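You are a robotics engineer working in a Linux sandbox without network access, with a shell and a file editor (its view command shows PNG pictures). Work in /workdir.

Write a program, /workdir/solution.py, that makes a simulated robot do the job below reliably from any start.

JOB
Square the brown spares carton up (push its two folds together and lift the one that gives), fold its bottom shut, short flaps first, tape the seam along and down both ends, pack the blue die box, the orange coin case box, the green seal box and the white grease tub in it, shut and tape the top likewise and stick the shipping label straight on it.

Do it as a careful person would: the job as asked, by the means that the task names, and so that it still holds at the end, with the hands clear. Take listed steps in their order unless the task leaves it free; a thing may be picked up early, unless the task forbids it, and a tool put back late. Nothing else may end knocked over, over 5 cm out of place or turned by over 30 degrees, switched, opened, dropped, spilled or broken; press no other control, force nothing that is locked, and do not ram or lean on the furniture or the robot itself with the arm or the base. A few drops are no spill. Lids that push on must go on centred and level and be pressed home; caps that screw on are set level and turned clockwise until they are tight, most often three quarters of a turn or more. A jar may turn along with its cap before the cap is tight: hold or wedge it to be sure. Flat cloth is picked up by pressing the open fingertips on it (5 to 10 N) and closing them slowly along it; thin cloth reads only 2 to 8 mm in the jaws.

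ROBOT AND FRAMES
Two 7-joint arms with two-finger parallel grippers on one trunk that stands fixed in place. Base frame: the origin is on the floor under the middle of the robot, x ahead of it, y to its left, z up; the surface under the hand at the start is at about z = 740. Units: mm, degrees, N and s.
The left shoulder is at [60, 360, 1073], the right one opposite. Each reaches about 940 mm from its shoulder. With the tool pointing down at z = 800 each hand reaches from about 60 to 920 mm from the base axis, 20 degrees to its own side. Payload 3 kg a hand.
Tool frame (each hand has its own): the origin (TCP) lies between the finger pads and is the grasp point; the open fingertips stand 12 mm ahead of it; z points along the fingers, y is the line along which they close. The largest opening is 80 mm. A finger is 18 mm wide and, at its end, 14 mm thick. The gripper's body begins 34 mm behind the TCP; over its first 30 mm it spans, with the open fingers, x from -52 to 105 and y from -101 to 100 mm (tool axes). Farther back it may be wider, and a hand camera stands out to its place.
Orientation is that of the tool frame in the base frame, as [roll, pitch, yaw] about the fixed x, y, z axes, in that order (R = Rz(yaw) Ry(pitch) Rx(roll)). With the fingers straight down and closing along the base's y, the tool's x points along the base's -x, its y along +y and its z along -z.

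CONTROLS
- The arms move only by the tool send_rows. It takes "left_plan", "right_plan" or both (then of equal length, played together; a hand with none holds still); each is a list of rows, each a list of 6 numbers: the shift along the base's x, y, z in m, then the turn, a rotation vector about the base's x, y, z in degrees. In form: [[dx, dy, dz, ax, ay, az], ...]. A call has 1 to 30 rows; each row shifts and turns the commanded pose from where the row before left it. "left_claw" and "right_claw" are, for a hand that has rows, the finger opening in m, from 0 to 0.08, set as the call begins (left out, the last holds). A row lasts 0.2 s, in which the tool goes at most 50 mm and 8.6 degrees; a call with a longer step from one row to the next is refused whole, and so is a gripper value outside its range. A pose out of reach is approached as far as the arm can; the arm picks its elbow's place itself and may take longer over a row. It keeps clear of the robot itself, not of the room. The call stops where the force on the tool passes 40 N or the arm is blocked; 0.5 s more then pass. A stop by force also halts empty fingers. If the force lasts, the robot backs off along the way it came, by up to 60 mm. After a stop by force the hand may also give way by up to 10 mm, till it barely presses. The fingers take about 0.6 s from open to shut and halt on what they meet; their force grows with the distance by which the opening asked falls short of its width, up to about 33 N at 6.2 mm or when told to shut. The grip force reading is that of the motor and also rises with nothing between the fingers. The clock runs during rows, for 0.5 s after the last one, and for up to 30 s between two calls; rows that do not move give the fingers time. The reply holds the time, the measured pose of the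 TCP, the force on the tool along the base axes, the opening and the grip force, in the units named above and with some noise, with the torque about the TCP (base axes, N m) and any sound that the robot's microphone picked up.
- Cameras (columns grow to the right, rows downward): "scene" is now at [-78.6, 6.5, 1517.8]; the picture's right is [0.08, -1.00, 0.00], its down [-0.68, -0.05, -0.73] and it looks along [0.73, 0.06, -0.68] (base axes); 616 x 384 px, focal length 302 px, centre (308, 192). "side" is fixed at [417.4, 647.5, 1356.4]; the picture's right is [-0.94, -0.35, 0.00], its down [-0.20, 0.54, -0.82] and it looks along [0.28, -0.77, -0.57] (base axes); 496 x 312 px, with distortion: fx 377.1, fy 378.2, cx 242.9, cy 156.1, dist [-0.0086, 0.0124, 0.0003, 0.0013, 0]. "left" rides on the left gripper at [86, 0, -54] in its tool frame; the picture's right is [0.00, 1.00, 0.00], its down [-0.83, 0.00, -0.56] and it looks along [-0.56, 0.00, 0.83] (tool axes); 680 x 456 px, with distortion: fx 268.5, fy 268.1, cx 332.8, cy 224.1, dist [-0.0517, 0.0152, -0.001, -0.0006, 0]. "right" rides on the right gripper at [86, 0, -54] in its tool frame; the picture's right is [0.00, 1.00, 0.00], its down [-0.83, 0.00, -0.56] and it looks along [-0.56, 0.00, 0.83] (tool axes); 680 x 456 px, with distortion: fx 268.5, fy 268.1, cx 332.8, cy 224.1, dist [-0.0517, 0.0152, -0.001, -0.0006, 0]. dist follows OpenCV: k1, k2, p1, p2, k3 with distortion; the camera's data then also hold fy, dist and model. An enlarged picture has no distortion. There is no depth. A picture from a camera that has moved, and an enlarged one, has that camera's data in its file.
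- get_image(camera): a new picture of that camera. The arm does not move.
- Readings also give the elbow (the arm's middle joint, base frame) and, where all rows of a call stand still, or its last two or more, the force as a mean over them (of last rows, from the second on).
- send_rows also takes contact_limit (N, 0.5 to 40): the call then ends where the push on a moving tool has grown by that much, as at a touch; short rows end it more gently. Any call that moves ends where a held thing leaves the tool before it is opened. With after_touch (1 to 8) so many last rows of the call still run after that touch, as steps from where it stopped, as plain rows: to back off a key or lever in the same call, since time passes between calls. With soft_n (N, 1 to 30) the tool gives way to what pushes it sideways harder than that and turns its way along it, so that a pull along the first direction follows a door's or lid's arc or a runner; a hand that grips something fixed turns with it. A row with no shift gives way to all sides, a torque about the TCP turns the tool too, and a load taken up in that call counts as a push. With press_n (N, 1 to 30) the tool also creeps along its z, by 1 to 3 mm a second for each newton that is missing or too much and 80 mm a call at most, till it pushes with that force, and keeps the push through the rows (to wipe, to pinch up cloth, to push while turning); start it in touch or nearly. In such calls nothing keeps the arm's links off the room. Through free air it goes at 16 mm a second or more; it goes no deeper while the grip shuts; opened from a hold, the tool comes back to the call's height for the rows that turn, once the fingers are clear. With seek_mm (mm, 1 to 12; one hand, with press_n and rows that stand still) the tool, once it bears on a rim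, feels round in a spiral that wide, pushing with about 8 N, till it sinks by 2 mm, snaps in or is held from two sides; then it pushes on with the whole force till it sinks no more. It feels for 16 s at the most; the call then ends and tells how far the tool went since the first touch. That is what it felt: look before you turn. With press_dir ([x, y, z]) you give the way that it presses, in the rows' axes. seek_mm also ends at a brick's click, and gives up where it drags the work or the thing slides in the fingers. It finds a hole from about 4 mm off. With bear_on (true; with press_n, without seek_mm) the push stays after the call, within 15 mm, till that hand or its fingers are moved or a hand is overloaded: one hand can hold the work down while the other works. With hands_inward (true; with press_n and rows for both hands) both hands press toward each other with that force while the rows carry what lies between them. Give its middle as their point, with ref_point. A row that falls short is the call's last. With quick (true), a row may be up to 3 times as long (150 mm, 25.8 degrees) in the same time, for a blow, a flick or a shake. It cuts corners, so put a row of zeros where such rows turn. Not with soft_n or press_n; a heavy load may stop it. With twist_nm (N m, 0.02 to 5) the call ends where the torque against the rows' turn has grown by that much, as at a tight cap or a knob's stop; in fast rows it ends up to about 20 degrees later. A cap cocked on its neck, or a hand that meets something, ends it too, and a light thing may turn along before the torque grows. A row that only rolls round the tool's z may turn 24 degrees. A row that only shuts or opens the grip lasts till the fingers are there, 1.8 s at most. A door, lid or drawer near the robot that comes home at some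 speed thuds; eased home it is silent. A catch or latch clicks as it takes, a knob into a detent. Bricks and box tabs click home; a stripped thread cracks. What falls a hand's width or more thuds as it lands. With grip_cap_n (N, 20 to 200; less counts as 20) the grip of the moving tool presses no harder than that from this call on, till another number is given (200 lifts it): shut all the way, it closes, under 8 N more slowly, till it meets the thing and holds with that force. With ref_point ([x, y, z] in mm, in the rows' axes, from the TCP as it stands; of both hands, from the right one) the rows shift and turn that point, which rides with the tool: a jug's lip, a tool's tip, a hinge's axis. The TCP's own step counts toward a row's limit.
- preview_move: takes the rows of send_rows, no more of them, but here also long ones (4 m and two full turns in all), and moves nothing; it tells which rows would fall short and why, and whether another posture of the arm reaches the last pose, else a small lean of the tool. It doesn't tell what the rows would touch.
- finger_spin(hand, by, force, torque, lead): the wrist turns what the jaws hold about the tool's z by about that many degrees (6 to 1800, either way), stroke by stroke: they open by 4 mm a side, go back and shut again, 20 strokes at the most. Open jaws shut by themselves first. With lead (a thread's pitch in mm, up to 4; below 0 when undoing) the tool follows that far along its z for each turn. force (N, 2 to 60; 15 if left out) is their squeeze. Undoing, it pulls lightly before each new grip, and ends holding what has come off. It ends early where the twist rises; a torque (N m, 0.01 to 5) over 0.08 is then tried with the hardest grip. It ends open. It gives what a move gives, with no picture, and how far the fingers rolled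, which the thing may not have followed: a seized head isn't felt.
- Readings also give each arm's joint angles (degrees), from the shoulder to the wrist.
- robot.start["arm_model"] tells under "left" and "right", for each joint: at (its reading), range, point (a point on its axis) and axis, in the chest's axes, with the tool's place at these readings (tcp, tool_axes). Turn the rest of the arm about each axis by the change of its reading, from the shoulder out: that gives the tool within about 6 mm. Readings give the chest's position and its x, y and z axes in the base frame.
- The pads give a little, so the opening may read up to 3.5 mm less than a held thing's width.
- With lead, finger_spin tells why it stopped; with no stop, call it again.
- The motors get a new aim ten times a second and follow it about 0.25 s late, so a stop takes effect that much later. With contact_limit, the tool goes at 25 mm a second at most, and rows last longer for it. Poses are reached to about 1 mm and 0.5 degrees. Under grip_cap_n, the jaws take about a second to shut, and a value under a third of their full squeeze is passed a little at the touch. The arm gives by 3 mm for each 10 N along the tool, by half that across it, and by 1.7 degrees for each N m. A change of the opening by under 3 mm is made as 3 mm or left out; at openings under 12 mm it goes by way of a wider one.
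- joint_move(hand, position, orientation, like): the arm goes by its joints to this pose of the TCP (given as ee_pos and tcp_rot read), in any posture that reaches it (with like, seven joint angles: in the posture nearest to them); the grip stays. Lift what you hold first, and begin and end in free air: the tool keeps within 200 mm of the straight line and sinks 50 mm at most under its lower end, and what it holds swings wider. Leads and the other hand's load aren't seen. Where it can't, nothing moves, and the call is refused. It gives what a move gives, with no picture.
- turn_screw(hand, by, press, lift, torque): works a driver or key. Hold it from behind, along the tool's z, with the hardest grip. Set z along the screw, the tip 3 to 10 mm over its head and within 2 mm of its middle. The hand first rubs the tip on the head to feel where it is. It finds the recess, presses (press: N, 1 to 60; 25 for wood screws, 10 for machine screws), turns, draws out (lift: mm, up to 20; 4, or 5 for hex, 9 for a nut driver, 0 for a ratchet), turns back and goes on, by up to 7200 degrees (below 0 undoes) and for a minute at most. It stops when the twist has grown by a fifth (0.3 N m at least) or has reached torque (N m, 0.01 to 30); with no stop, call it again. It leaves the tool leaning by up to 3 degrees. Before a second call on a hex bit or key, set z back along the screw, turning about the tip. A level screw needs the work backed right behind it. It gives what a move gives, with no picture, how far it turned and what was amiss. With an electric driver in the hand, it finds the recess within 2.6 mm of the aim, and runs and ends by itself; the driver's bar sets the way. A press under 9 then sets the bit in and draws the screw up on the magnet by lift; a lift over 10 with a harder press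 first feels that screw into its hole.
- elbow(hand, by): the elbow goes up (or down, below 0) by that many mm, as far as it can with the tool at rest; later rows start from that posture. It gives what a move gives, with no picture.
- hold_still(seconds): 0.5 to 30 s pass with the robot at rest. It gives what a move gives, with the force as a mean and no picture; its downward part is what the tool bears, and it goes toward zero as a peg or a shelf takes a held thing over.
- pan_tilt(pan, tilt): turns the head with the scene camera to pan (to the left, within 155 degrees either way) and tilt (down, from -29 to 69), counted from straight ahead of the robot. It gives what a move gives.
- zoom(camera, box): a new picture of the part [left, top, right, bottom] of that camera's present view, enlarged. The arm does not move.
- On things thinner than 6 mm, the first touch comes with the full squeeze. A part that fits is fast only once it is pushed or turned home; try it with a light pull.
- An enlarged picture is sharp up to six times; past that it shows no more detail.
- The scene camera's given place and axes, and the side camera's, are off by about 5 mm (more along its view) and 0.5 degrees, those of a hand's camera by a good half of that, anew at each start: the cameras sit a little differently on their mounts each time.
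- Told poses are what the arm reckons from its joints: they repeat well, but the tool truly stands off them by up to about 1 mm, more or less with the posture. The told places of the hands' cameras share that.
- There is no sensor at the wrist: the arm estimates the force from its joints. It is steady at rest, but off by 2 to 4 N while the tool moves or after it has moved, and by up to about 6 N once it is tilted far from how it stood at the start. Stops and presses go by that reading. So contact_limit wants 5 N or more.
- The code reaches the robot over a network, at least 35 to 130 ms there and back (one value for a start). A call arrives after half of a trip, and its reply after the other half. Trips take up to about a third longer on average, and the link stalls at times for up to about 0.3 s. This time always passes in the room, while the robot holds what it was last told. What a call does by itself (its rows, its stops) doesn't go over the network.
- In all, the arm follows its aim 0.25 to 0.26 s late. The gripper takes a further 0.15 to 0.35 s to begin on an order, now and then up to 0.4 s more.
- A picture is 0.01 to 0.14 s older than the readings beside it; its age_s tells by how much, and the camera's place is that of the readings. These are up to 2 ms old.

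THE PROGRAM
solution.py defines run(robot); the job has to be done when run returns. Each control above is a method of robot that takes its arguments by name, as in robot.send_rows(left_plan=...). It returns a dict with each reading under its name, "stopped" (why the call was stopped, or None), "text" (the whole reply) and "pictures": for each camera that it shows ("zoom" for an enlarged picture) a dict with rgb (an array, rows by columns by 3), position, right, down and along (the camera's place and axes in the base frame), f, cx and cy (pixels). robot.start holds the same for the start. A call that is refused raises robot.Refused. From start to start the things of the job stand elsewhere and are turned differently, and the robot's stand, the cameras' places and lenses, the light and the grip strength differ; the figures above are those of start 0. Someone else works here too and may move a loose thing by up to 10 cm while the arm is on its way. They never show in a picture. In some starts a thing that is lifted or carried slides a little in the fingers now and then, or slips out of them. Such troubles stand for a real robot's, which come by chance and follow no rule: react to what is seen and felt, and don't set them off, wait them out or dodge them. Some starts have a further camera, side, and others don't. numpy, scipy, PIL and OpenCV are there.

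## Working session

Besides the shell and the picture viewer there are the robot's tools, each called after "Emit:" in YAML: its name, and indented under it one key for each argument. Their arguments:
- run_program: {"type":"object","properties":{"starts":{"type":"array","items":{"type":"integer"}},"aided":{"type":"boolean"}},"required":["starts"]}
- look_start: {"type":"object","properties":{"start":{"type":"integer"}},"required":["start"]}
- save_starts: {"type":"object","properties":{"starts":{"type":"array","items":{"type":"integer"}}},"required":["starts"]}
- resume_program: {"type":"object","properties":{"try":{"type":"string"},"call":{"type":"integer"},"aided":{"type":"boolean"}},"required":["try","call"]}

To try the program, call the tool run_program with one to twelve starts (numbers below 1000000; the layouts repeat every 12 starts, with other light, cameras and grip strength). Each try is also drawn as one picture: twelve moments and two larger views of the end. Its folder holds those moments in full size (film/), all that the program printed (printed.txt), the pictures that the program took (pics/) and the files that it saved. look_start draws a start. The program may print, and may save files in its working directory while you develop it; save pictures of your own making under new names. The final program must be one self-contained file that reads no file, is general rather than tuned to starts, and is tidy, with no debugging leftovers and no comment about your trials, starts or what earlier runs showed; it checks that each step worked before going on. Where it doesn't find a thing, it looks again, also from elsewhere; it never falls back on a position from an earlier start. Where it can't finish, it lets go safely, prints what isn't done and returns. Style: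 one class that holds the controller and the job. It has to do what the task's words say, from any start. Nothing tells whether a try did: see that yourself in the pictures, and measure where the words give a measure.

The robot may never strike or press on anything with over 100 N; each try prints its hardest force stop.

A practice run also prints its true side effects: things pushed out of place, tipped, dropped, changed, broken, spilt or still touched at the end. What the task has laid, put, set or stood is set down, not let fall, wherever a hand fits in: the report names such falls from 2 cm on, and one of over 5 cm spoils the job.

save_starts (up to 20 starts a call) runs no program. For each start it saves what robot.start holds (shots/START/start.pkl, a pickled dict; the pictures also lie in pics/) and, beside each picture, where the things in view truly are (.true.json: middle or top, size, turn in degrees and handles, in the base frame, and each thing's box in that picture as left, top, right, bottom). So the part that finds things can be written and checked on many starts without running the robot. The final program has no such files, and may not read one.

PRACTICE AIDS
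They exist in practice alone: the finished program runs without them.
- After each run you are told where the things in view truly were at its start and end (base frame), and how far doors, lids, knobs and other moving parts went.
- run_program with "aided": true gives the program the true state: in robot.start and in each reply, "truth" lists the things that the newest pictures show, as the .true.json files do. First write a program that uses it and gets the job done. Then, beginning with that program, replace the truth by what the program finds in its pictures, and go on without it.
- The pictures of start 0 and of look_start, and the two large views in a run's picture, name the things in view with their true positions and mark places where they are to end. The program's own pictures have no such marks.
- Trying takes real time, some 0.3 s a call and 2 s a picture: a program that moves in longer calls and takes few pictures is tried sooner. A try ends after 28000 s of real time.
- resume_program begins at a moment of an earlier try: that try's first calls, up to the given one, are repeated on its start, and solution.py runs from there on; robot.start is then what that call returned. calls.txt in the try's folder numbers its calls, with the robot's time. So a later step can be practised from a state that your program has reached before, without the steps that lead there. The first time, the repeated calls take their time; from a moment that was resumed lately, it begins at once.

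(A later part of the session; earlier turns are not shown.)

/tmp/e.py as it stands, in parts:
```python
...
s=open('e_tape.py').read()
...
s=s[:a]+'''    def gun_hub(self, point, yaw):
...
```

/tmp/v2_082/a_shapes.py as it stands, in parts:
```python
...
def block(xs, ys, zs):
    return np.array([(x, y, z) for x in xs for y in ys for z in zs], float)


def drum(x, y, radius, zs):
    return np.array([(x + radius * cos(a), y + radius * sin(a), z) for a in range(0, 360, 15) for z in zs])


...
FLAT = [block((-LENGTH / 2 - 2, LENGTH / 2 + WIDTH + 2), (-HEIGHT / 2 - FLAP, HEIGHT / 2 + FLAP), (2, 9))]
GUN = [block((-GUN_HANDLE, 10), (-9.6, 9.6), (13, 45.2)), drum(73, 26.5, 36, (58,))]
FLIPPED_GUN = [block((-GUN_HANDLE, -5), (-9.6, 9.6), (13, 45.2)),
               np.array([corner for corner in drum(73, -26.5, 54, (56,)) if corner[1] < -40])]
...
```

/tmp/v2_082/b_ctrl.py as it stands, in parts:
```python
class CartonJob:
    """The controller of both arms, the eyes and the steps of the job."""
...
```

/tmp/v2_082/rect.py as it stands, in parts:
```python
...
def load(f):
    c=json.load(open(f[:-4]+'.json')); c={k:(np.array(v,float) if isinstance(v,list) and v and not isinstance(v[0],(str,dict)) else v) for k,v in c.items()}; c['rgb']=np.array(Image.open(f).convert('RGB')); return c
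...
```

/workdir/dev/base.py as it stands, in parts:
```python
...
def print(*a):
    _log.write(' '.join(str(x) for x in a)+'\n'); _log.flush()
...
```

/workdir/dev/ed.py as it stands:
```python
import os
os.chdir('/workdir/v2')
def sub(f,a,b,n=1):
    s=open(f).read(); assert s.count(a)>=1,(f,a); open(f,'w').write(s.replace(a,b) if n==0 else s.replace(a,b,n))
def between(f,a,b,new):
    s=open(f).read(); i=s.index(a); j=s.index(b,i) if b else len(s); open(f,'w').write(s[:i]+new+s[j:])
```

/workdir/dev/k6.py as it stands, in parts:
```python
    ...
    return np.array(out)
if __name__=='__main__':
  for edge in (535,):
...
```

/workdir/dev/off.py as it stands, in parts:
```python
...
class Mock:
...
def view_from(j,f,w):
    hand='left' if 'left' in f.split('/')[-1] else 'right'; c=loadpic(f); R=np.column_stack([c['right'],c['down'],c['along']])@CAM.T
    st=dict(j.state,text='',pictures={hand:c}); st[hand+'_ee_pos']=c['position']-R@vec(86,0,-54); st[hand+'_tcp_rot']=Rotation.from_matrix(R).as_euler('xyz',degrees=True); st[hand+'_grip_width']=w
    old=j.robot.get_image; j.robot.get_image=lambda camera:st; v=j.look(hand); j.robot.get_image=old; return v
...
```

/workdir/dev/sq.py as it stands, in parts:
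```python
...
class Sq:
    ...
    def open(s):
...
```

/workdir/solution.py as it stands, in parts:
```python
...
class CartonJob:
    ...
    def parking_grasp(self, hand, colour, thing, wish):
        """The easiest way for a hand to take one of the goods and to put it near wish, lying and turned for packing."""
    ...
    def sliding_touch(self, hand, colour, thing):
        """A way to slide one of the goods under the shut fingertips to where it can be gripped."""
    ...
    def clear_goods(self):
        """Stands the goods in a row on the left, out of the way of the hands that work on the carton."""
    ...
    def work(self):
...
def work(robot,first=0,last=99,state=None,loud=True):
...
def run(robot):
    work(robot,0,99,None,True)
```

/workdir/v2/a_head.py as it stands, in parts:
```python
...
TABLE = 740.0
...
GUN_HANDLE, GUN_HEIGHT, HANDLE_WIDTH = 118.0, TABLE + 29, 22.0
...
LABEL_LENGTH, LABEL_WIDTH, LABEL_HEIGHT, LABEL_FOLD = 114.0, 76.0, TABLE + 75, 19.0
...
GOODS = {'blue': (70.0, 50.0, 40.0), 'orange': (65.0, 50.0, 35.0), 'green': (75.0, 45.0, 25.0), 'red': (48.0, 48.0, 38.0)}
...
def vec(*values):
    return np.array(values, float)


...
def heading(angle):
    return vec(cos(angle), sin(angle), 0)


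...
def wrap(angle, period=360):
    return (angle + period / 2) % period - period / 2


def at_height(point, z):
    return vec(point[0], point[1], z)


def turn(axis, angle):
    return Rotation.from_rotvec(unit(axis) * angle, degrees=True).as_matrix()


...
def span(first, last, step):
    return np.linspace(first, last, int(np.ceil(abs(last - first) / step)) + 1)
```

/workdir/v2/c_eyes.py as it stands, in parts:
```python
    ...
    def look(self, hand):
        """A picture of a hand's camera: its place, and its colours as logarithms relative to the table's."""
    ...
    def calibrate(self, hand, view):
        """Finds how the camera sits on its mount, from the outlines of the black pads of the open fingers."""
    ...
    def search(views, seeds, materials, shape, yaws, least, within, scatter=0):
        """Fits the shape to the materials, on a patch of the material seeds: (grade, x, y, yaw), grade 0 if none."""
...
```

View /tmp/m.png

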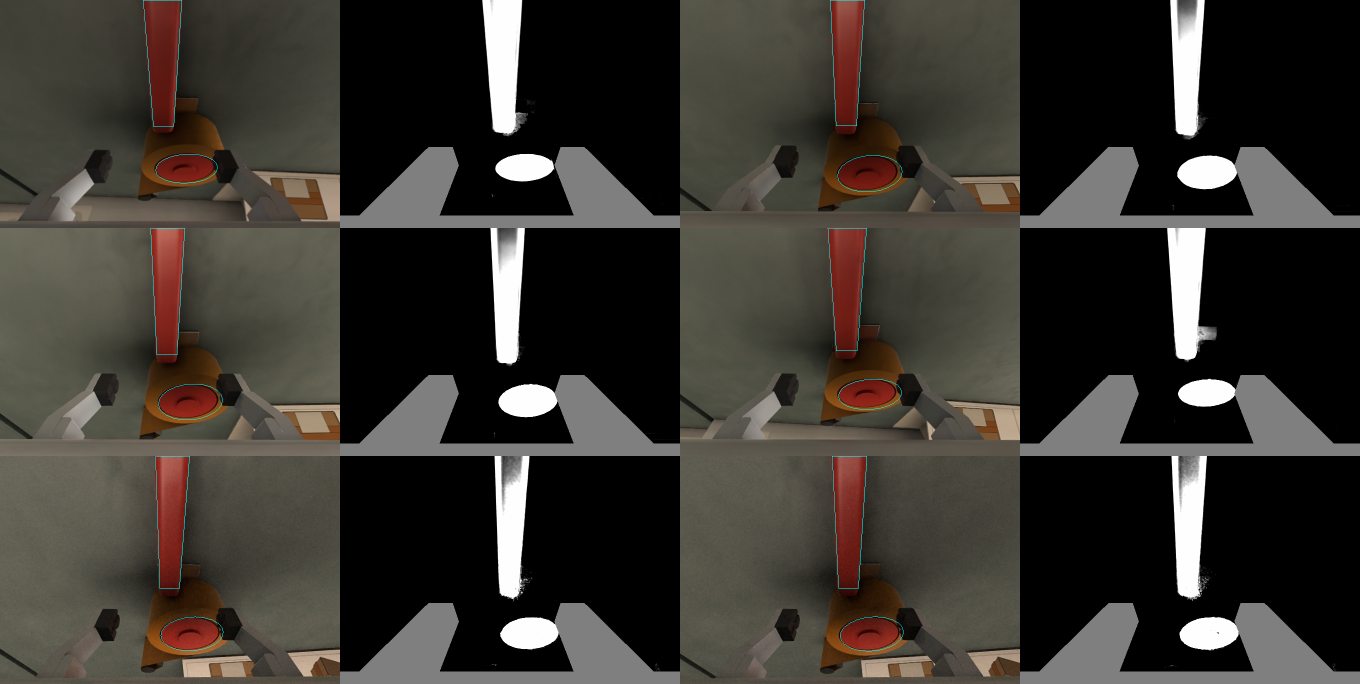

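```bash
cd /workdir; cat > /tmp/t1.py <<'E'
exec(open('/workdir/dev/off.py').read())
fs=[f for f in sorted(glob.glob(f'/workdir/runs/087_start*/pics/*_right.png')) if (lambda c: abs(c[2]-884)<12 and c[1]<-450)(json.load(open(f[:-4]+'.json'))['position'])]
print(len(fs))
for f in fs[:24]:
    j=CartonJob(Mock(0)); j.edge=540; v=view_from(j,f,80); j.calibrate('right',v); v=view_from(j,f,80); o=[]
    for w in (9.6,10.4,11):
        G=[block((-GUN_HANDLE, 10), (-w, w), (13, 45.2)), drum(73, 26.5, 36, (58,))]
        g,x,y,a=j.search([v],'red',['red'],G,range(-180,180,6),600,lambda p:True); o.append('%.2f %.1f %.1f %.1f |'%(g,x,y,a))
    g=j.search([v],'red',['red','tape'],FLIPPED_GUN,range(-180,180,6),600,lambda p:True)[0]
    print(f[19:],*o,'flip %.2f'%g)
E
python3 /tmp/t1.py
```

```text
23
tart57/pics/152_right.png 0.83 767.7 -547.7 22.5 | 0.93 767.2 -548.1 22.5 | 0.91 767.2 -548.0 22.6 | flip 0.00
tart57/pics/327_right.png 0.87 772.7 -545.4 23.5 | 0.93 772.7 -545.5 23.5 | 0.91 772.7 -545.4 23.6 | flip 0.00
tart58/pics/189_right.png 0.92 720.9 -621.9 16.8 | 0.93 720.8 -621.9 16.9 | 0.90 720.9 -621.8 16.7 | flip 0.00
tart58/pics/359_right.png 0.92 721.2 -619.6 17.4 | 0.93 721.4 -619.6 17.3 | 0.90 721.5 -619.7 17.2 | flip 0.00
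tart59/pics/194_right.png 0.91 772.8 -543.1 33.4 | 0.92 772.7 -543.0 33.5 | 0.89 772.7 -543.0 33.5 | flip 0.00
tart59/pics/364_right.png 0.91 775.1 -538.5 34.1 | 0.92 775.3 -538.2 34.2 | 0.88 775.5 -538.1 34.3 | flip 0.00
tart60/pics/153_right.png 0.67 834.0 -536.3 4.2 | 0.75 834.4 -535.6 4.5 | 0.77 834.4 -535.0 4.8 | flip 0.27
tart61/pics/205_right.png 0.86 804.1 -654.1 7.9 | 0.94 804.1 -654.0 8.0 | 0.91 804.1 -654.1 8.0 | flip 0.25
tart61/pics/377_right.png 0.86 806.3 -652.7 9.0 | 0.94 806.3 -652.6 9.1 | 0.91 806.3 -652.5 9.1 | flip 0.23
tart62/pics/332_right.png 0.72 813.0 -629.0 7.6 | 0.91 812.2 -628.8 7.7 | 0.91 812.8 -628.7 7.8 | flip 0.00
tart63/pics/154_right.png 0.84 812.4 -608.6 -1.2 | 0.93 813.1 -608.3 -0.9 | 0.91 812.4 -608.3 -0.9 | flip 0.00
tart63/pics/370_right.png 0.87 813.6 -610.0 -0.5 | 0.94 813.1 -609.7 -0.3 | 0.91 813.6 -609.7 -0.4 | flip 0.00
tart63/pics/412_right.png 0.57 818.5 -647.1 8.7 | 0.71 818.4 -646.8 8.9 | 0.73 818.3 -646.4 8.9 | flip 0.23
tart64/pics/212_right.png 0.92 714.4 -630.4 10.1 | 0.94 714.5 -630.4 10.1 | 0.90 714.5 -630.4 10.1 | flip 0.00
tart64/pics/380_right.png 0.93 717.5 -631.0 10.8 | 0.94 717.6 -630.9 10.8 | 0.90 717.5 -630.9 10.8 | flip 0.00
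tart65/pics/195_right.png 0.82 696.5 -630.9 10.8 | 0.93 696.6 -630.6 10.9 | 0.90 696.8 -630.6 11.0 | flip 0.00
tart65/pics/367_right.png 0.86 698.1 -629.0 11.9 | 0.93 698.7 -628.6 12.0 | 0.90 698.0 -628.6 12.1 | flip 0.00
tart66/pics/182_right.png 0.92 711.9 -631.6 9.9 | 0.93 712.0 -631.4 10.1 | 0.89 711.6 -631.7 10.0 | flip 0.00
tart66/pics/353_right.png 0.91 713.1 -632.3 11.3 | 0.93 713.0 -632.0 11.5 | 0.89 713.1 -632.2 11.2 | flip 0.00
tart67/pics/166_right.png 0.95 738.9 -622.5 15.6 | 0.93 739.0 -622.5 15.6 | 0.89 739.0 -622.6 15.6 | flip 0.00
tart67/pics/338_right.png 0.95 740.0 -622.6 16.7 | 0.93 740.1 -622.5 16.8 | 0.89 740.1 -622.5 16.8 | flip 0.00
tart68/pics/171_right.png 0.65 714.0 -579.6 -3.2 | 0.75 714.0 -579.1 -3.0 | 0.79 714.0 -578.7 -2.9 | flip 0.19
tart68/pics/344_right.png 0.65 713.1 -580.1 -2.5 | 0.79 713.1 -579.8 -2.3 | 0.84 713.2 -579.5 -2.2 | flip 0.00
```

```bash
cd /workdir; python3 - <<'E'
exec(open('/workdir/dev/ed.py').read())
sub('a_shapes.py',"GUN = [block((-GUN_HANDLE, 10), (-9.6, 9.6), (13, 45.2))","GUN = [block((-GUN_HANDLE, 10), (-10.6, 10.6), (13, 45.2))")
sub('a_shapes.py',"FLIPPED_GUN = [block((-GUN_HANDLE, -5), (-9.6, 9.6), (13, 45.2))","FLIPPED_GUN = [block((-GUN_HANDLE, -5), (-10.6, 10.6), (13, 45.2))")
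E
cat > v2/final <<'E'
#!/bin/sh
cd /workdir/v2; { cat a_*.py b_*.py c_*.py d_*.py e_*.py f_*.py g_*.py | grep -v '^ *self\.last = '; printf '\n\ndef run(robot):\n    CartonJob(robot).work()\n'; } > ../solution.py
python3 -m pyflakes ../solution.py 2>/dev/null; python3 -c "import ast;ast.parse(open('../solution.py').read())"; wc ../solution.py
E
chmod +x v2/final; ls -la dev | head -70; cat dev/dry.py
```

```text
total 244
drwxr-xr-x 2 agent agent 4096 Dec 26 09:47 .
drwxr-xr-x 8 agent agent 4096 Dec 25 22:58 ..
-rw-r--r-- 1 agent agent 6401 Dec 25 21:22 base.py
-rw-r--r-- 1 agent agent 2850 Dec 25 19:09 base0.py
-rw-r--r-- 1 agent agent  901 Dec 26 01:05 col.py
-rw-r--r-- 1 agent agent 1203 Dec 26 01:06 col2.py
-rw-r--r-- 1 agent agent 1248 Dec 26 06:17 droop.py
-rw-r--r-- 1 agent agent  524 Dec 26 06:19 droop2.py
-rw-r--r-- 1 agent agent 1870 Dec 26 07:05 dry.py
-rw-r--r-- 1 agent agent  852 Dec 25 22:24 e1.py
-rw-r--r-- 1 agent agent  402 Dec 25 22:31 e2.py
-rw-r--r-- 1 agent agent 2055 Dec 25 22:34 e3.py
-rw-r--r-- 1 agent agent  296 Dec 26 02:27 ed.py
-rw-r--r-- 1 agent agent 1006 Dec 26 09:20 ends.py
-rw-r--r-- 1 agent agent  811 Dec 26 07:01 far.py
-rw-r--r-- 1 agent agent 1472 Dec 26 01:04 fing.py
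-rw-r--r-- 1 agent agent 1958 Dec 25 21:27 flap.py
-rw-r--r-- 1 agent agent 1058 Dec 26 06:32 flip.py
-rw-r--r-- 1 agent agent 1351 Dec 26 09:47 gg.py
-rw-r--r-- 1 agent agent  573 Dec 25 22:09 gun.py
-rw-r--r-- 1 agent agent 1234 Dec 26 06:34 guns.py
-rw-r--r-- 1 agent agent 1712 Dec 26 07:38 inc.py
-rw-r--r-- 1 agent agent  796 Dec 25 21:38 k0.py
-rw-r--r-- 1 agent agent  217 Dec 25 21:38 k1.py
-rw-r--r-- 1 agent agent  910 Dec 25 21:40 k2.py
-rw-r--r-- 1 agent agent 1868 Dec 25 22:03 k3.py
-rw-r--r-- 1 agent agent 1453 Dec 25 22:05 k4.py
-rw-r--r-- 1 agent agent  964 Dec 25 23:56 k5.py
-rw-r--r-- 1 agent agent  929 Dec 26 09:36 k6.py
-rw-r--r-- 1 agent agent 1743 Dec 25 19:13 kin.py
-rw-r--r-- 1 agent agent 1044 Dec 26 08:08 lab.py
-rw-r--r-- 1 agent agent  576 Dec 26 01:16 lay.py
-rwxr-xr-x 1 agent agent  331 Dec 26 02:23 lg
-rwxr-xr-x 1 agent agent   61 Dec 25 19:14 mk
-rw-r--r-- 1 agent agent  437 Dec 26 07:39 mkl.py
-rw-r--r-- 1 agent agent  582 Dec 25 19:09 mont.py
-rw-r--r-- 1 agent agent 1975 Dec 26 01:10 off.py
-rwxr-xr-x 1 agent agent  126 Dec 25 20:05 pr
-rwxr-xr-x 1 agent agent 2453 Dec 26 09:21 sm
-rw-r--r-- 1 agent agent 2627 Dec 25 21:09 sq.py
-rw-r--r-- 1 agent agent  173 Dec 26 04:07 st.py
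-rw-r--r-- 1 agent agent 1421 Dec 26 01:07 t1.py
-rw-r--r-- 1 agent agent  684 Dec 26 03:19 t10.py
-rw-r--r-- 1 agent agent  434 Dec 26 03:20 t11.py
-rw-r--r-- 1 agent agent  525 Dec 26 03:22 t12.py
-rw-r--r-- 1 agent agent 1807 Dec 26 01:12 t2.py
-rw-r--r-- 1 agent agent 1958 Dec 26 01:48 t3.py
-rw-r--r-- 1 agent agent 1774 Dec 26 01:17 t4.py
-rw-r--r-- 1 agent agent 1248 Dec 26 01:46 t5.py
-rw-r--r-- 1 agent agent 1014 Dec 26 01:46 t6.py
-rw-r--r-- 1 agent agent 2031 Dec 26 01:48 t7.py
-rw-r--r-- 1 agent agent  529 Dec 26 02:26 t8.py
-rw-r--r-- 1 agent agent 1437 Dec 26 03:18 t9.py
-rw-r--r-- 1 agent agent 1633 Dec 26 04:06 tabs.py
-rw-r--r-- 1 agent agent  961 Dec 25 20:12 top.py
-rw-r--r-- 1 agent agent 1178 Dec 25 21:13 turn.py
-rw-r--r-- 1 agent agent 1113 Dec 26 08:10 two.py
-rw-r--r-- 1 agent agent 1353 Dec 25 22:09 yaw.py
-rwxr-xr-x 1 agent agent  241 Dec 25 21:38 zm
-rwxr-xr-x 1 agent agent  184 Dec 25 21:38 zr
exec(open('/workdir/dev/off.py').read())
class Dry(Mock):
    class Refused(Exception): pass
    def __init__(s,k):
        super().__init__(k); s.st=dict(s.start,text='heard: rip',stopped=None); s.t=0; s.n=0
    def send_rows(s,**k):
        s.n+=1
        for h in HANDS:
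            p=vec(*s.st[h+'_ee_pos']); R=Rotation.from_euler('xyz',s.st[h+'_tcp_rot'],degrees=True)
            rows=k.get(h+'_plan',[]); assert len(rows)<=30
            for r in rows:
                assert np.isfinite(r).all() and np.linalg.norm(r[:3])<.0501 and np.linalg.norm(r[3:])<8.6,r
                p=p+vec(*r[:3])*1000; R=Rotation.from_rotvec(r[3:],degrees=True)*R
            s.st[h+'_ee_pos']=p; s.st[h+'_tcp_rot']=R.as_euler('xyz',degrees=True)
            if h+'_claw' in k: s.st[h+'_grip_width']=k[h+'_claw']*1000 or s.w
        return dict(s.st)
    def joint_move(s,**k): return dict(s.st)
    def get_image(s,camera): return dict(s.st)
r=Dry(0); j=CartonJob(r); vars(j).update(pickle.load(open('/workdir/runs/054_start10/cp5.pkl','rb'))); j.taped=set(); j.overview=j.look('left')
for h in HANDS: j.settle(h)
osc=j.see_carton
def sc(views,shape,extras=(),steps=()):
    placed(shape(*extras),0,0,0); return list(extras)
j.see_carton=sc; j.see_gun=lambda *a:(vec(725,-620,GUN_HEIGHT),17); j.handle_in_hand=lambda:True; tc=j.tape_seen; j.tape_seen=lambda *a:tc(*a) or 1
def sg(c,*a,**k): return j.goods[c]
j.see_goods=sg; ic=j.in_carton; j.in_carton=lambda *a:ic(*a) or (0,0); j.label_in=lambda v:j.label; lo=j.label_on_carton; j.label_on_carton=lambda *a:lo(*a) or (j.mid+110*Z,0)
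ch=j.camera_heading; j.camera_heading=lambda h:180+wrap(bearing(j.aim[h][1][:,0])-180)
op=j.pick
def pk(h,c,plan):
    r.w=plan(j.goods[c]).width; return op(h,c,plan)
j.pick=pk
j.listen=lambda k:j.taped.add(k) or True
for name,step in j.steps()[4:]:
    r.w=22; step(); print(name,r.n)
j.let_go()
```

```bash
cd /workdir; cat dev/t9.py dev/t10.py dev/t11.py dev/t12.py dev/lay.py | head -90; ls shots; python3 - <<'E'
exec(open('/workdir/dev/off.py').read())
for k in range(12):
    m=Mock(k); T=m.T
    o=[]
    for n in ('brown spares carton','label feeder','shipping label','red tape gun','blue die box','orange coin case box','green seal box','white grease tub'):
        t=T.get(n); o.append('%s %4.0f %4.0f %4.0f |'%(n.split()[0][:3],*t['centre'][:2],t['yaw']) if t else n[:3]+' '*16+'|')
    print(k,*o)
print(sorted(T))
E
```

```text
exec(open('/workdir/dev/off.py').read())
ims=[]
for run,G in (('055_start4',(717.4+4.7,-630.1+1.2,10)),('055_start11',None),('055_start2',None)):
    P=f'/workdir/runs/{run}/'; r=Mock(0); j=CartonJob(r); st=pickle.load(open(P+'cp5.pkl','rb')); j.mount=st['mount']; j.table_tone=st['table_tone']
    if G is None:
        l=[x for x in open(P+'log.txt') if x.startswith('  gun')][0].replace('[',' ').replace(']',' ').split(); G=(float(l[1])+3,float(l[2])+1,float(l[3]))
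    x,y,yaw=G; nose=vec(177,-33,29)@turn(Z,yaw).T+(x,y,TABLE); seen=[]
    for f in sorted(glob.glob(P+'pics/*_right.png'))[:18]:
        c=json.load(open(f[:-4]+'.json')); p=vec(*c['position'])
        if any(np.linalg.norm(p-q)<60 for q in seen): continue
        v=view_from(j,f,80); px=project(v,nose)
        if not(30<px[0]<650 and 30<px[1]<400 and v.open[int(px[1]),int(px[0])]): continue
        seen.append(p); d=np.linalg.norm(nose-p); 
        if d>520: continue
        k=3*d/ v.focal[0]*1.2; M=np.array([[k,0,200-k*px[0]],[0,k,150-k*px[1]]]); im=np.clip(cv2.warpAffine(v.rgb,M,(400,300),flags=cv2.INTER_CUBIC)*1.6,0,255).astype(np.uint8)
        for z in (3,55):
            q=project(v,drum(177,-33,12,(z,))@turn(Z,yaw).T+(x,y,TABLE))*k+M[:,2]
            for a in q: cv2.circle(im,tuple(a.astype(int)),0,(0,255,255))
        cv2.putText(im,f[-20:-10]+str(((p-(x,y,TABLE))@turn(Z,yaw)).round()),(0,12),0,.45,(255,255,0)); ims.append(im)
sheet(ims[:9],3)
exec(open('/workdir/dev/off.py').read())
sys.path.insert(0,'/workdir/dev'); import kin
A=kin.load(); a=A['right']; print(a.lim.tolist())
P='/workdir/runs/055_start10/pics/'
fs=sorted(glob.glob(P+'*_right.json'))
for f in fs[5:8]+fs[-3:]:
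    c=json.load(open(f)); R=np.column_stack([c['right'],c['down'],c['along']])@CAM.T; p=vec(*c['position'])-R@vec(86,0,-54)
    cam=bearing(R[:,0]); t,r=np.degrees([np.arcsin(R[2,0]),np.arctan2(-R[2,1],-R[2,2])])
    axis=R[:,2]; flange=p-207*axis-SHOULDERS['right']; wrist=flange-88*unit(flange-axis*(flange@axis))
    q,e=a.ik(p,R,POSTURE,200,0); print(f[-14:],p,'cam %.0f tilt %.0f roll %.0f'%(cam,t,r),'wrist %.0f'%np.linalg.norm(wrist),q,e)
exec(open('/workdir/dev/off.py').read())
R=tilted(180-14,-15); u,v=heading(-14),heading(76)
for top in (920,848):
  p=at_height(vec(650,-110,0)-130*u-60*v,top+125); w=SimpleNamespace(origin=p+R@vec(86,0,-54),axes=R@CAM,focal=268,centre=vec(333,224))
  print(p,w.origin,project(w,placed([np.array([(113,0,top-740),(0,0,top-740),(-113,0,top-740),(-113,0,top-790)])],650,-110,-14)[0]), project(w,np.array([(0,40,12),(0,-40,12)])@R.T+p))
exec(open('/workdir/dev/off.py').read())
for run in ('055_start7','055_start0','055_start9'):
  P=f'/workdir/runs/{run}/'; j=CartonJob(Mock(0)); vars(j).update(pickle.load(open(P+'cp7.pkl','rb')))
  fs=[f for f in sorted(glob.glob(P+'pics/*_left.png')) if abs(json.load(open(f[:-4]+'.json'))['position'][2]-1065)<8 and json.load(open(f[:-4]+'.json'))['position'][1]<-120]
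  for f,c in zip(fs,PACKING):
    v=view_from(j,f,80); print(run,c,[np.round(j.in_carton(v,k) or [0]) for k in PACKING]); j.packed_height[c]=GOODS[c][2]
exec(open('/workdir/dev/off.py').read())
for k in range(12):
    r=Mock(k); o=f'{k} '
    for n in ('blue die box','orange coin case box','green seal box','white grease tub','label feeder','brown spares carton','red tape gun'):
        t=r.T.get(n)
        o+=f"{n.split()[0][:3]} "+(f"{int(t['centre'][0])},{int(t['centre'][1])},{int(t['yaw'])} | " if t else '- | ')
    print(o,[n for n in r.T if 'carton' not in n and n not in('blue die box','orange coin case box','green seal box','white grease tub','label feeder','brown spares carton','red tape gun','shipping label')])
0
1
10
11
2
3
4
5
6
7
8
9
0 bro  731 -161 -105 | lab                | shi  839  260  -95 | red                | blu  618  131  -73 | ora  624   32  -41 | gre  724  100  -23 | whi  645  223  169 |
1 bro  779 -288 -108 | lab  917   52  -94 | shi  891   54  -94 | red                | blu  766  -56 -111 | ora  800  133    7 | gre  689   45   58 | whi  849 -109    0 |
2 bro  744 -262  -77 | lab  894  105  -67 | shi  870   94  -67 | red                | blu  649  120  111 | ora  741  237  103 | gre  744  -63  -52 | whi  729   45  -98 |
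3 bro  774 -256 -112 | lab  880  -10  -70 | shi  856  -19  -70 | red                | blu  672   71   82 | ora  763  204  -12 | gre  591  237   98 | whi  649  -78   80 |
4 bro  740 -195  -90 | lab  871   90  -90 | shi  845   90  -90 | red                | blu  602  -34  -86 | ora  739  206  -27 | gre  602  131   76 | whi  848  -49  -10 |
5 bro                | lab                | shi  873  -28 -108 | red                | blu  637  -22   30 | ora  785  179 -136 | gre  742   63   88 | whi  761  -83 -122 |
6 bro  740 -195  -90 | lab                | shi  845   90  -90 | red                | blu  631   43   98 | ora  756   55  -59 | gre  618  190   16 | whi  783  -30  105 |
7 bro  697 -229 -100 | lab                | shi  855   32  -87 | red                | blu  628  -48  -16 | ora  638   75 -170 | gre  721  201   88 | whi  757   55   48 |
8 bro  696 -210  -94 | lab  864  152  -87 | shi  838  151  -87 | red                | blu  684  -40 -161 | ora  696  220  128 | gre  714   88  151 | whi  877  -55  -67 |
9 bro  759 -205 -120 | lab                | shi  844   46  -56 | red                | blu  634   34  -90 | ora  723  165  104 | gre  621  201   89 | whi  714    0  -78 |
10 bro  695 -227  -97 | lab                | shi  855   35  -98 | red  756 -594   17 | blu  727   30  -90 | ora  689  180  -11 | gre  884  160   -2 | whi  891  -87  101 |
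11 bro  719 -156  -82 | lab  890   81  -63 | shi  867   69  -63 | red                | blu  618  262 -143 | ora  718  218  -74 | gre  616   46  -59 | whi  720   54  172 |
['blue die box', 'brown spares carton', 'brown spares carton back bottom flap', 'brown spares carton back top flap', 'brown spares carton back wall', 'brown spares carton front bottom flap', 'brown spares carton front top flap', 'brown spares carton inside', 'brown spares carton left bottom flap', 'brown spares carton left top flap', 'brown spares carton left wall', 'green seal box', 'label feeder', 'orange coin case box', 'shipping label', 'white grease tub']
```

```bash
cd /workdir; cat > dev/mc.py <<'E'
exec(open('/workdir/dev/off.py').read())
LAY={0:((731,-161,-105),(839,260,-95),(618,131,-73),(624,32,-41),(724,100,-23),(645,223,169)),
1:((779,-288,-108),(891,54,-94),(766,-56,-111),(800,133,7),(689,45,58),(849,-109,0)),
2:((744,-262,-77),(870,94,-67),(649,120,111),(741,237,103),(744,-63,-52),(729,45,-98)),
3:((774,-256,-112),(856,-19,-70),(672,71,82),(763,204,-12),(591,237,98),(649,-78,80)),
4:((740,-195,-90),(845,90,-90),(602,-34,-86),(739,206,-27),(602,131,76),(848,-49,-10)),
5:((687,-273,-91),(873,-28,-108),(637,-22,30),(785,179,-136),(742,63,88),(761,-83,-122)),
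6:((740,-195,-90),(845,90,-90),(631,43,98),(756,55,-59),(618,190,16),(783,-30,105)),
7:((697,-229,-100),(855,32,-87),(628,-48,-16),(638,75,-170),(721,201,88),(757,55,48)),
8:((696,-210,-94),(838,151,-87),(684,-40,-161),(696,220,128),(714,88,151),(877,-55,-67)),
9:((759,-205,-120),(844,46,-56),(634,34,-90),(723,165,104),(621,201,89),(714,0,-78)),
10:((695,-227,-97),(855,35,-98),(727,30,-90),(689,180,-11),(884,160,-2),(891,-87,101)),
11:((719,-156,-82),(867,69,-63),(618,262,-143),(718,218,-74),(616,46,-59),(720,54,172))}
def outline(x,y,a,l,w,rnd=False):
    if rnd: P=drum(0,0,24,(0,))
    else: P=np.vstack([block(span(-l/2,l/2,5),(-w/2,w/2),(0,)),block((-l/2,l/2),span(-w/2,w/2,5),(0,))])
    return (P@turn(Z,a).T+(x,y,0))[:,:2]
def outs(L):
    c,f,*g=L; cp=vec(c[0],c[1],0)+75*heading(c[2]); fp=vec(f[0],f[1],0)+15*heading(f[2]+90)
    return [outline(*cp[:2],c[2],376,252),outline(*fp[:2],f[2]+90,146,122)]+[outline(*p,*GOODS[k][:2],k=='red') for p,k in zip(g,GOODS)]
def gap(A,B):
    d=np.linalg.norm(A[:,None]-B[None],axis=2).min()
    ha,hb=(cv2.convexHull(P.astype(np.float32)) for P in (A,B))
    return -d if cv2.intersectConvexConvex(ha,hb)[0]>0 else d
class Plan(CartonJob):
    def __init__(s,L,edge):
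        s.edge=edge; c,f,*g=L; s.mid=vec(c[0],c[1],TABLE); s.yaw=c[2]; s.carton_block=75,(376,252,12); way=heading(f[2]+90)
        s.label=vec(f[0],f[1],LABEL_HEIGHT)-19*way,way; s.log=[]
        s.goods={k:SimpleNamespace(point=vec(p[0],p[1],TABLE),yaw=wrap(p[2],180),size=GOODS[k],flat=True,round=k=='red') for p,k in zip(g,GOODS)}
        s.overview=OV
    def shift_goods(s,hand,colour,wish):
        t=s.goods[colour]; g=s.parking_grasp(hand,colour,t,wish)
        if g is None: return False
        t.point=at_height(g.goal,TABLE); t.yaw+=g.end-g.camera; s.log.append(f'{hand[0]}:{colour[0]}{g.tilt}'); return True
    def slide_goods(s,hand,colour):
        t=s.goods[colour]; g=s.sliding_touch(hand,colour,t)
        if g is None: return False
        t.point=t.point+g.offset; s.log.append(f'{hand[0]}:slide-{colour[0]}({g.tilt},{g.roll})'); return True
OV=CartonJob(Mock(0)).look('left'); OV.open[:]=False
def draw_layout(rng,GAP=22,xmax=900):
    while True:
        c=(740+rng.uniform(-55,45),-195+rng.uniform(-95,45),-90+rng.uniform(-30,20)); f=(860+rng.uniform(-25,35),rng.uniform(-40,265),-90+rng.uniform(-30,35))
        L=[c,f]; O=outs(L)
        if gap(*O)<GAP: continue
        for k in GOODS:
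            for _ in range(200):
                p=(rng.uniform(590,xmax),rng.uniform(-120,270),rng.uniform(-180,180)); o=outline(*p,*GOODS[k][:2],k=='red')
                if all(gap(o,q)>GAP for q in O): L.append(p); O.append(o); break
        if len(L)==6: return [tuple(int(v) for v in p) for p in L]
if __name__=='__main__':
  if sys.argv[1]=='gaps':
    for k,L in LAY.items():
        O=outs(L); print(k,'c-f %.0f'%gap(O[0],O[1]),'g-c',sorted(int(gap(o,O[0])) for o in O[2:])[:2],'g-f',sorted(int(gap(o,O[1])) for o in O[2:])[:2],'g-g',sorted(int(gap(a,b)) for a,b in itertools.combinations(O[2:],2))[:2],'xmax %.0f'%max(o[:,0].max() for o in O[2:]),'xmin %.0f'%min(o[:,0].min() for o in O[2:]))
  else:
    for seed in range(int(sys.argv[1]),int(sys.argv[2])):
        L=draw_layout(np.random.default_rng(seed),int(sys.argv[3])); j=Plan(L,540); t=time.time()
        try: j.clear_goods(); r='ok'
        except RuntimeError as e: r='FAIL '+str(e)+' '+str(L)+str({k:g.point[:2] for k,g in j.goods.items() if g.point[1]<305})
        print(seed,'%.0fs'%(time.time()-t),*j.log,r,flush=True)
E
python3 dev/mc.py gaps; timeout 100 python3 dev/mc.py 0 10 22
```

```text
0 c-f 251 g-c [12, 109] g-f [93, 108] g-g [20, 29] xmax 767 xmin 583
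1 c-f 174 g-c [54, 67] g-f [2, 39] g-g [47, 58] xmax 873 xmin 650
2 c-f 139 g-c [37, 165] g-f [66, 84] g-g [41, 43] xmax 785 xmin 613
3 c-f 53 g-c [32, 137] g-f [89, 132] g-g [87, 91] xmax 800 xmin 563
4 c-f 111 g-c [9, 13] g-f [35, 54] g-g [75, 86] xmax 872 xmin 571
5 c-f 85 g-c [54, 97] g-f [17, 62] g-g [40, 59] xmax 826 xmin 594
6 c-f 111 g-c [28, 86] g-f [0, 35] g-g [30, 64] xmax 807 xmin 576
7 c-f 99 g-c [24, 141] g-f [14, 89] g-g [58, 59] xmax 781 xmin 587
8 c-f 189 g-c [19, 45] g-f [25, 41] g-g [53, 61] xmax 901 xmin 643
9 c-f 68 g-c [21, 64] g-f [51, 66] g-g [31, 47] xmax 755 xmin 598
10 c-f 106 g-c [47, 108] g-f [30, 38] g-g [84, 119] xmax 922 xmin 652
11 c-f 21 g-c [58, 70] g-f [55, 102] g-g [31, 47] xmax 751 xmin 575
0 7s l:o0 l:g0 l:r15 l:slide-b(58,-15) l:b30 ok
1 1s l:o0 l:b0 l:g0 l:slide-r(-28,15) l:r15 ok
2 0s l:o0 l:g0 l:r0 l:b0 ok
3 1s l:g0 l:o0 l:b30 l:slide-r(0,28) l:r0 ok
4 8s l:b0 l:o0 l:r15 r:slide-g(58,15) l:g0 ok
5 1s l:b0 l:r30 l:g45 l:slide-o(0,28) l:o15 ok
6 0s l:o0 l:r15 l:b15 l:g0 ok
7 0s l:o0 l:r15 l:g0 l:b0 ok
8 0s l:o0 l:b15 l:r0 l:g0 ok
9 0s l:o0 l:r0 l:b0 l:slide-g(-28,0) l:g15 ok
```

```bash
cd /workdir; python3 - <<'E'
s=open('dev/mc.py').read()
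s=s.replace("if gap(*O)<GAP: continue","if gap(*O)<15: continue").replace("if all(gap(o,q)>GAP for q in O)","if all(gap(o,q)>m for q,m in zip(O,(9,0.5,20,20,20)))")
open('dev/mc.py','w').write(s)
E
v2/final; tail -5 solution.py; cp solution.py /tmp/final_088.py; (nohup python3 dev/mc.py 0 400 0 > /tmp/mc1.txt 2>&1 &)
```

```text
 1719 11633 93025 ../solution.py
            print(f'The hands are not clear because {error}.')


def run(robot):
    CartonJob(robot).work()
```

Emit:
run_program:
  starts: [69,70,71,72,73,74,75,76,77,78,79,80]
  aided: false

```text
start 69: the program ran to its end; ended at 165 s after 90 calls; force stops 0; side effects: none; picture: runs/088_start69/film.png
truly, at the start (base frame, mm): brown spares carton middle [759.0, -205.0, 742.0], turned -120.0 degrees; blue die box middle [634.0, 34.0, 760.0], turned -90.0 degrees; brown spares carton inside top [720.0, -182.0, 818.0], turned -120.0 degrees; orange coin case box middle [723.0, 166.0, 757.0], turned 104.0 degrees; green seal box middle [621.0, 201.0, 752.0], turned 89.0 degrees; white grease tub middle [714.0, 0.0, 759.0], turned -78.0 degrees; shipping label middle [844.0, 47.0, 815.0], turned -56.0 degrees; brown spares carton right bottom flap middle [592.0, -322.0, 744.0], turned to -0.0 degrees (shut 90.0, open 0.0); brown spares carton back bottom flap middle [606.0, -289.0, 751.0], turned to 0.0 degrees (shut 90.0, open 0.0); brown spares carton back wall middle [683.0, -334.0, 751.0], turned to 178.0 degrees (shut 90.0, open 0.0); brown spares carton back top flap middle [760.0, -379.0, 751.0], turned to 0.0 degrees (shut 90.0, open 0.0); brown spares carton front bottom flap middle [682.0, -160.0, 742.0], turned to 0.0 degrees (shut 90.0, open 0.0); red tape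 gun middle [799.0, -516.0, 769.0], turned 22.0 degrees; brown spares carton left bottom flap middle [703.0, -132.0, 748.0], turned to 0.0 degrees (shut 90.0, open 0.0); brown spares carton left wall middle [776.0, -174.0, 748.0], turned to 2.0 degrees (shut 90.0, open 0.0); brown spares carton front top flap middle [835.0, -250.0, 742.0], turned to 0.0 degrees (shut 90.0, open 0.0)
truly, at the end (base frame, mm): brown spares carton middle [651.0, -117.0, 742.0], turned -91.0 degrees; blue die box middle [612.0, 398.0, 760.0], turned -14.0 degrees; brown spares carton inside top [607.0, -117.0, 818.0], turned -91.0 degrees; orange coin case box middle [634.0, 317.0, 757.0], turned 76.0 degrees; green seal box middle [635.0, 561.0, 752.0], turned 76.0 degrees; white grease tub middle [635.0, 470.0, 759.0], turned -78.0 degrees; shipping label middle [844.0, 47.0, 815.0], turned -56.0 degrees; brown spares carton right bottom flap middle [565.0, -232.0, 818.0], turned to -0.0 degrees (shut 90.0, open 0.0); brown spares carton left bottom flap middle [567.0, -8.0, 819.0], turned to 0.0 degrees (shut 90.0, open 0.0); brown spares carton right wall middle [650.0, -233.0, 819.0], turned to 87.3 degrees (shut 90.0, open 0.0); brown spares carton left wall middle [652.0, -9.0, 819.0], turned to 87.3 degrees (shut 90.0, open 0.0); brown spares carton back bottom flap middle [562.0, -123.0, 895.0], turned to 0.0 degrees (shut 90.0, open 0.0); brown spares carton right top flap middle [735.0, -233.0, 818.0], turned to -0.0 degrees (shut 90.0, open 0.0); brown spares carton back wall middle [651.0, -124.0, 895.0], turned to 92.7 degrees (shut 90.0, open 0.0); red tape gun middle [799.0, -516.0, 769.0], turned 22.0 degrees; brown spares carton left top flap middle [737.0, -10.0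, 819.0], turned to 0.5 degrees (shut 90.0, open 0.0)
truly, parts that move: brown spares carton right bottom flap turns from 90 (shut) to 0 (open) degrees: -0 at the start, -0 to -0 on the way, -0 at the end; brown spares carton back bottom flap turns from 90 (shut) to 0 (open) degrees: 0 at the start, 0 to 0 on the way, 0 at the end; brown spares carton back wall turns from 90 (shut) to 0 (open) degrees: 178 at the start, 45.6 to 178 on the way, 92.7 at the end; brown spares carton back top flap turns from 90 (shut) to 0 (open) degrees: 0 at the start, -1.2 to 0 on the way, -1.2 at the end; brown spares carton front bottom flap turns from 90 (shut) to 0 (open) degrees: 0 at the start, 0 to 0.2 on the way, 0.2 at the end; brown spares carton left bottom flap turns from 90 (shut) to 0 (open) degrees: 0 at the start, 0 to 0 on the way, 0 at the end; brown spares carton left wall turns from 90 (shut) to 0 (open) degrees: 2 at the start, 2 to 134.4 on the way, 87.3 at the end; brown spares carton front top flap turns from 90 (shut) to 0 (open) degrees: 0 at the start, 0 to 0.1 on the way, 0.1 at the end
Stopped because cannot find the flat carton. Not done: square the carton up; stand the carton up; fold the bottom shut; tape the bottom; turn the carton upright; pack the goods; fold the top shut; tape the top; stick the label on

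start 70: the program ran to its end; ended at 1480 s after 672 calls; force stops 2, the hardest at 44 N; side effects: sp die on the floor; sp seals on the floor; sp cases on the floor; picture: runs/088_start70/film.png
truly, at the start (base frame, mm): brown spares carton middle [695.0, -227.0, 742.0], turned -97.0 degrees; blue die box middle [727.0, 30.0, 760.0], turned -90.0 degrees; brown spares carton inside top [650.0, -221.0, 818.0], turned -97.0 degrees; orange coin case box middle [689.0, 180.0, 757.0], turned -11.0 degrees; green seal box middle [884.0, 160.0, 752.0], turned -2.0 degrees; white grease tub middle [891.0, -87.0, 759.0], turned 101.0 degrees; shipping label middle [855.0, 35.0, 815.0], turned -98.0 degrees; brown spares carton back bottom flap middle [588.0, -365.0, 751.0], turned to 0.0 degrees (shut 90.0, open 0.0); brown spares carton front bottom flap middle [606.0, -216.0, 742.0], turned to 0.0 degrees (shut 90.0, open 0.0); brown spares carton left bottom flap middle [615.0, -181.0, 748.0], turned to 0.0 degrees (shut 90.0, open 0.0); brown spares carton right bottom flap middle [587.0, -400.0, 744.0], turned to -0.0 degrees (shut 90.0, open 0.0); brown spares carton back wall middle [676.0, -376.0, 751.0], turned to 178.0 degrees (shut 90.0, open 0.0); brown spares carton left wall middle [699.0, -192.0, 748.0], turned to 2.0 degrees (shut 90.0, open 0.0); brown spares carton right wall middle [672.0, -411.0, 744.0], turned to 2.0 degrees (shut 90.0, open 0.0); label feeder middle [880.0, 31.0, 777.0], turned -98.0 degrees; brown spares carton back top flap middle [764.0, -386.0, 751.0], turned to 0.0 degrees (shut 90.0, open 0.0)
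truly, at the end (base frame, mm): brown spares carton middle [396.0, -129.0, 126.0], turned 91.0 degrees; blue die box middle [365.0, -113.0, 25.0], turned -123.0 degrees; brown spares carton inside top [320.0, -131.0, 171.0], turned 91.0 degrees; orange coin case box middle [296.0, -138.0, 17.0], turned -164.0 degrees; green seal box middle [342.0, -16.0, 12.0], turned -155.0 degrees; white grease tub middle [284.0, -114.0, 58.0], turned 76.0 degrees; shipping label middle [855.0, 35.0, 815.0], turned -98.0 degrees; red tape gun middle [757.0, -595.0, 769.0], turned 17.0 degrees
truly, parts that move: brown spares carton back bottom flap turns from 90 (shut) to 0 (open) degrees: 0 at the start, -0.1 to 90.3 on the way, 90 at the end; brown spares carton front bottom flap turns from 90 (shut) to 0 (open) degrees: 0 at the start, 0 to 90.3 on the way, 90 at the end; brown spares carton left bottom flap turns from 90 (shut) to 0 (open) degrees: 0 at the start, 0 to 150.5 on the way, 89.7 at the end; brown spares carton right bottom flap turns from 90 (shut) to 0 (open) degrees: -0 at the start, -0 to 157.2 on the way, 89.7 at the end; brown spares carton back wall turns from 90 (shut) to 0 (open) degrees: 178 at the start, 46.9 to 178 on the way, 92.1 at the end; brown spares carton left wall turns from 90 (shut) to 0 (open) degrees: 2 at the start, 2 to 133.1 on the way, 87.9 at the end; brown spares carton right wall turns from 90 (shut) to 0 (open) degrees: 2 at the start, 2 to 133.1 on the way, 87.9 at the end; brown spares carton back top flap turns from 90 (shut) to 0 (open) degrees: 0 at the start, -127.8 to 90.3 on the way, 63.9 at the end
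Stopped because the tape does not go on. Not done: tape the top; stick the label on

start 71: the program ran to its end; ended at 835 s after 357 calls; force stops 0; side effects: none; picture: runs/088_start71/film.png
truly, at the start (base frame, mm): brown spares carton middle [719.0, -156.0, 742.0], turned -82.0 degrees; blue die box middle [618.0, 262.0, 760.0], turned -143.0 degrees; brown spares carton inside top [674.0, -162.0, 818.0], turned -82.0 degrees; orange coin case box middle [718.0, 218.0, 757.0], turned -74.0 degrees; green seal box middle [616.0, 46.0, 752.0], turned -59.0 degrees; white grease tub middle [720.0, 54.0, 759.0], turned 172.0 degrees; shipping label middle [867.0, 69.0, 815.0], turned -63.0 degrees; brown spares carton back bottom flap middle [651.0, -317.0, 751.0], turned to 0.0 degrees (shut 90.0, open 0.0); brown spares carton front bottom flap middle [631.0, -168.0, 742.0], turned to 0.0 degrees (shut 90.0, open 0.0); brown spares carton left bottom flap middle [630.0, -133.0, 748.0], turned to 0.0 degrees (shut 90.0, open 0.0); brown spares carton right bottom flap middle [660.0, -351.0, 744.0], turned to -0.0 degrees (shut 90.0, open 0.0); brown spares carton back wall middle [739.0, -305.0, 751.0], turned to 178.0 degrees (shut 90.0, open 0.0); brown spares carton left wall middle [714.0, -121.0, 748.0], turned to 2.0 degrees (shut 90.0, open 0.0); brown spares carton back top flap middle [827.0, -293.0, 751.0], turned to 0.0 degrees (shut 90.0, open 0.0); brown spares carton front top flap middle [807.0, -144.0, 742.0], turned to 0.0 degrees (shut 90.0, open 0.0); brown spares carton left top flap middle [798.0, -110.0, 748.0], turned to 0.0 degrees (shut 90.0, open 0.0)
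truly, at the end (base frame, mm): brown spares carton middle [613.0, -289.0, 792.0], turned 168.0 degrees; blue die box middle [619.0, -260.0, 765.0], turned 168.0 degrees; brown spares carton inside top [629.0, -214.0, 748.0], turned 168.0 degrees; orange coin case box middle [631.0, -195.0, 761.0], turned -102.0 degrees; green seal box middle [631.0, -191.0, 791.0], turned -101.0 degrees; white grease tub middle [618.0, -260.0, 804.0], turned 175.0 degrees; shipping label middle [632.0, -177.0, 845.0], turned -101.0 degrees; brown spares carton front top flap middle [621.0, -252.0, 843.0], turned to 90.2 degrees (shut 90.0, open 0.0); brown spares carton right top flap middle [554.0, -197.0, 839.0], turned to 89.9 degrees (shut 90.0, open 0.0); brown spares carton left top flap middle [698.0, -230.0, 839.0], turned to 90.2 degrees (shut 90.0, open 0.0); brown spares carton back top flap middle [631.0, -175.0, 843.0], turned to 90.2 degrees (shut 90.0, open 0.0); brown spares carton right wall middle [517.0, -190.0, 792.0], turned to 87.5 degrees (shut 90.0, open 0.0); brown spares carton front bottom flap middle [621.0, -252.0, 742.0], turned to 90.0 degrees (shut 90.0, open 0.0); red tape gun middle [806.0, -502.0, 769.0], turned 35.0 degrees; brown spares carton left wall middle [736.0, -236.0, 792.0], turned to 87.5 degrees (shut 90.0, open 0.0)
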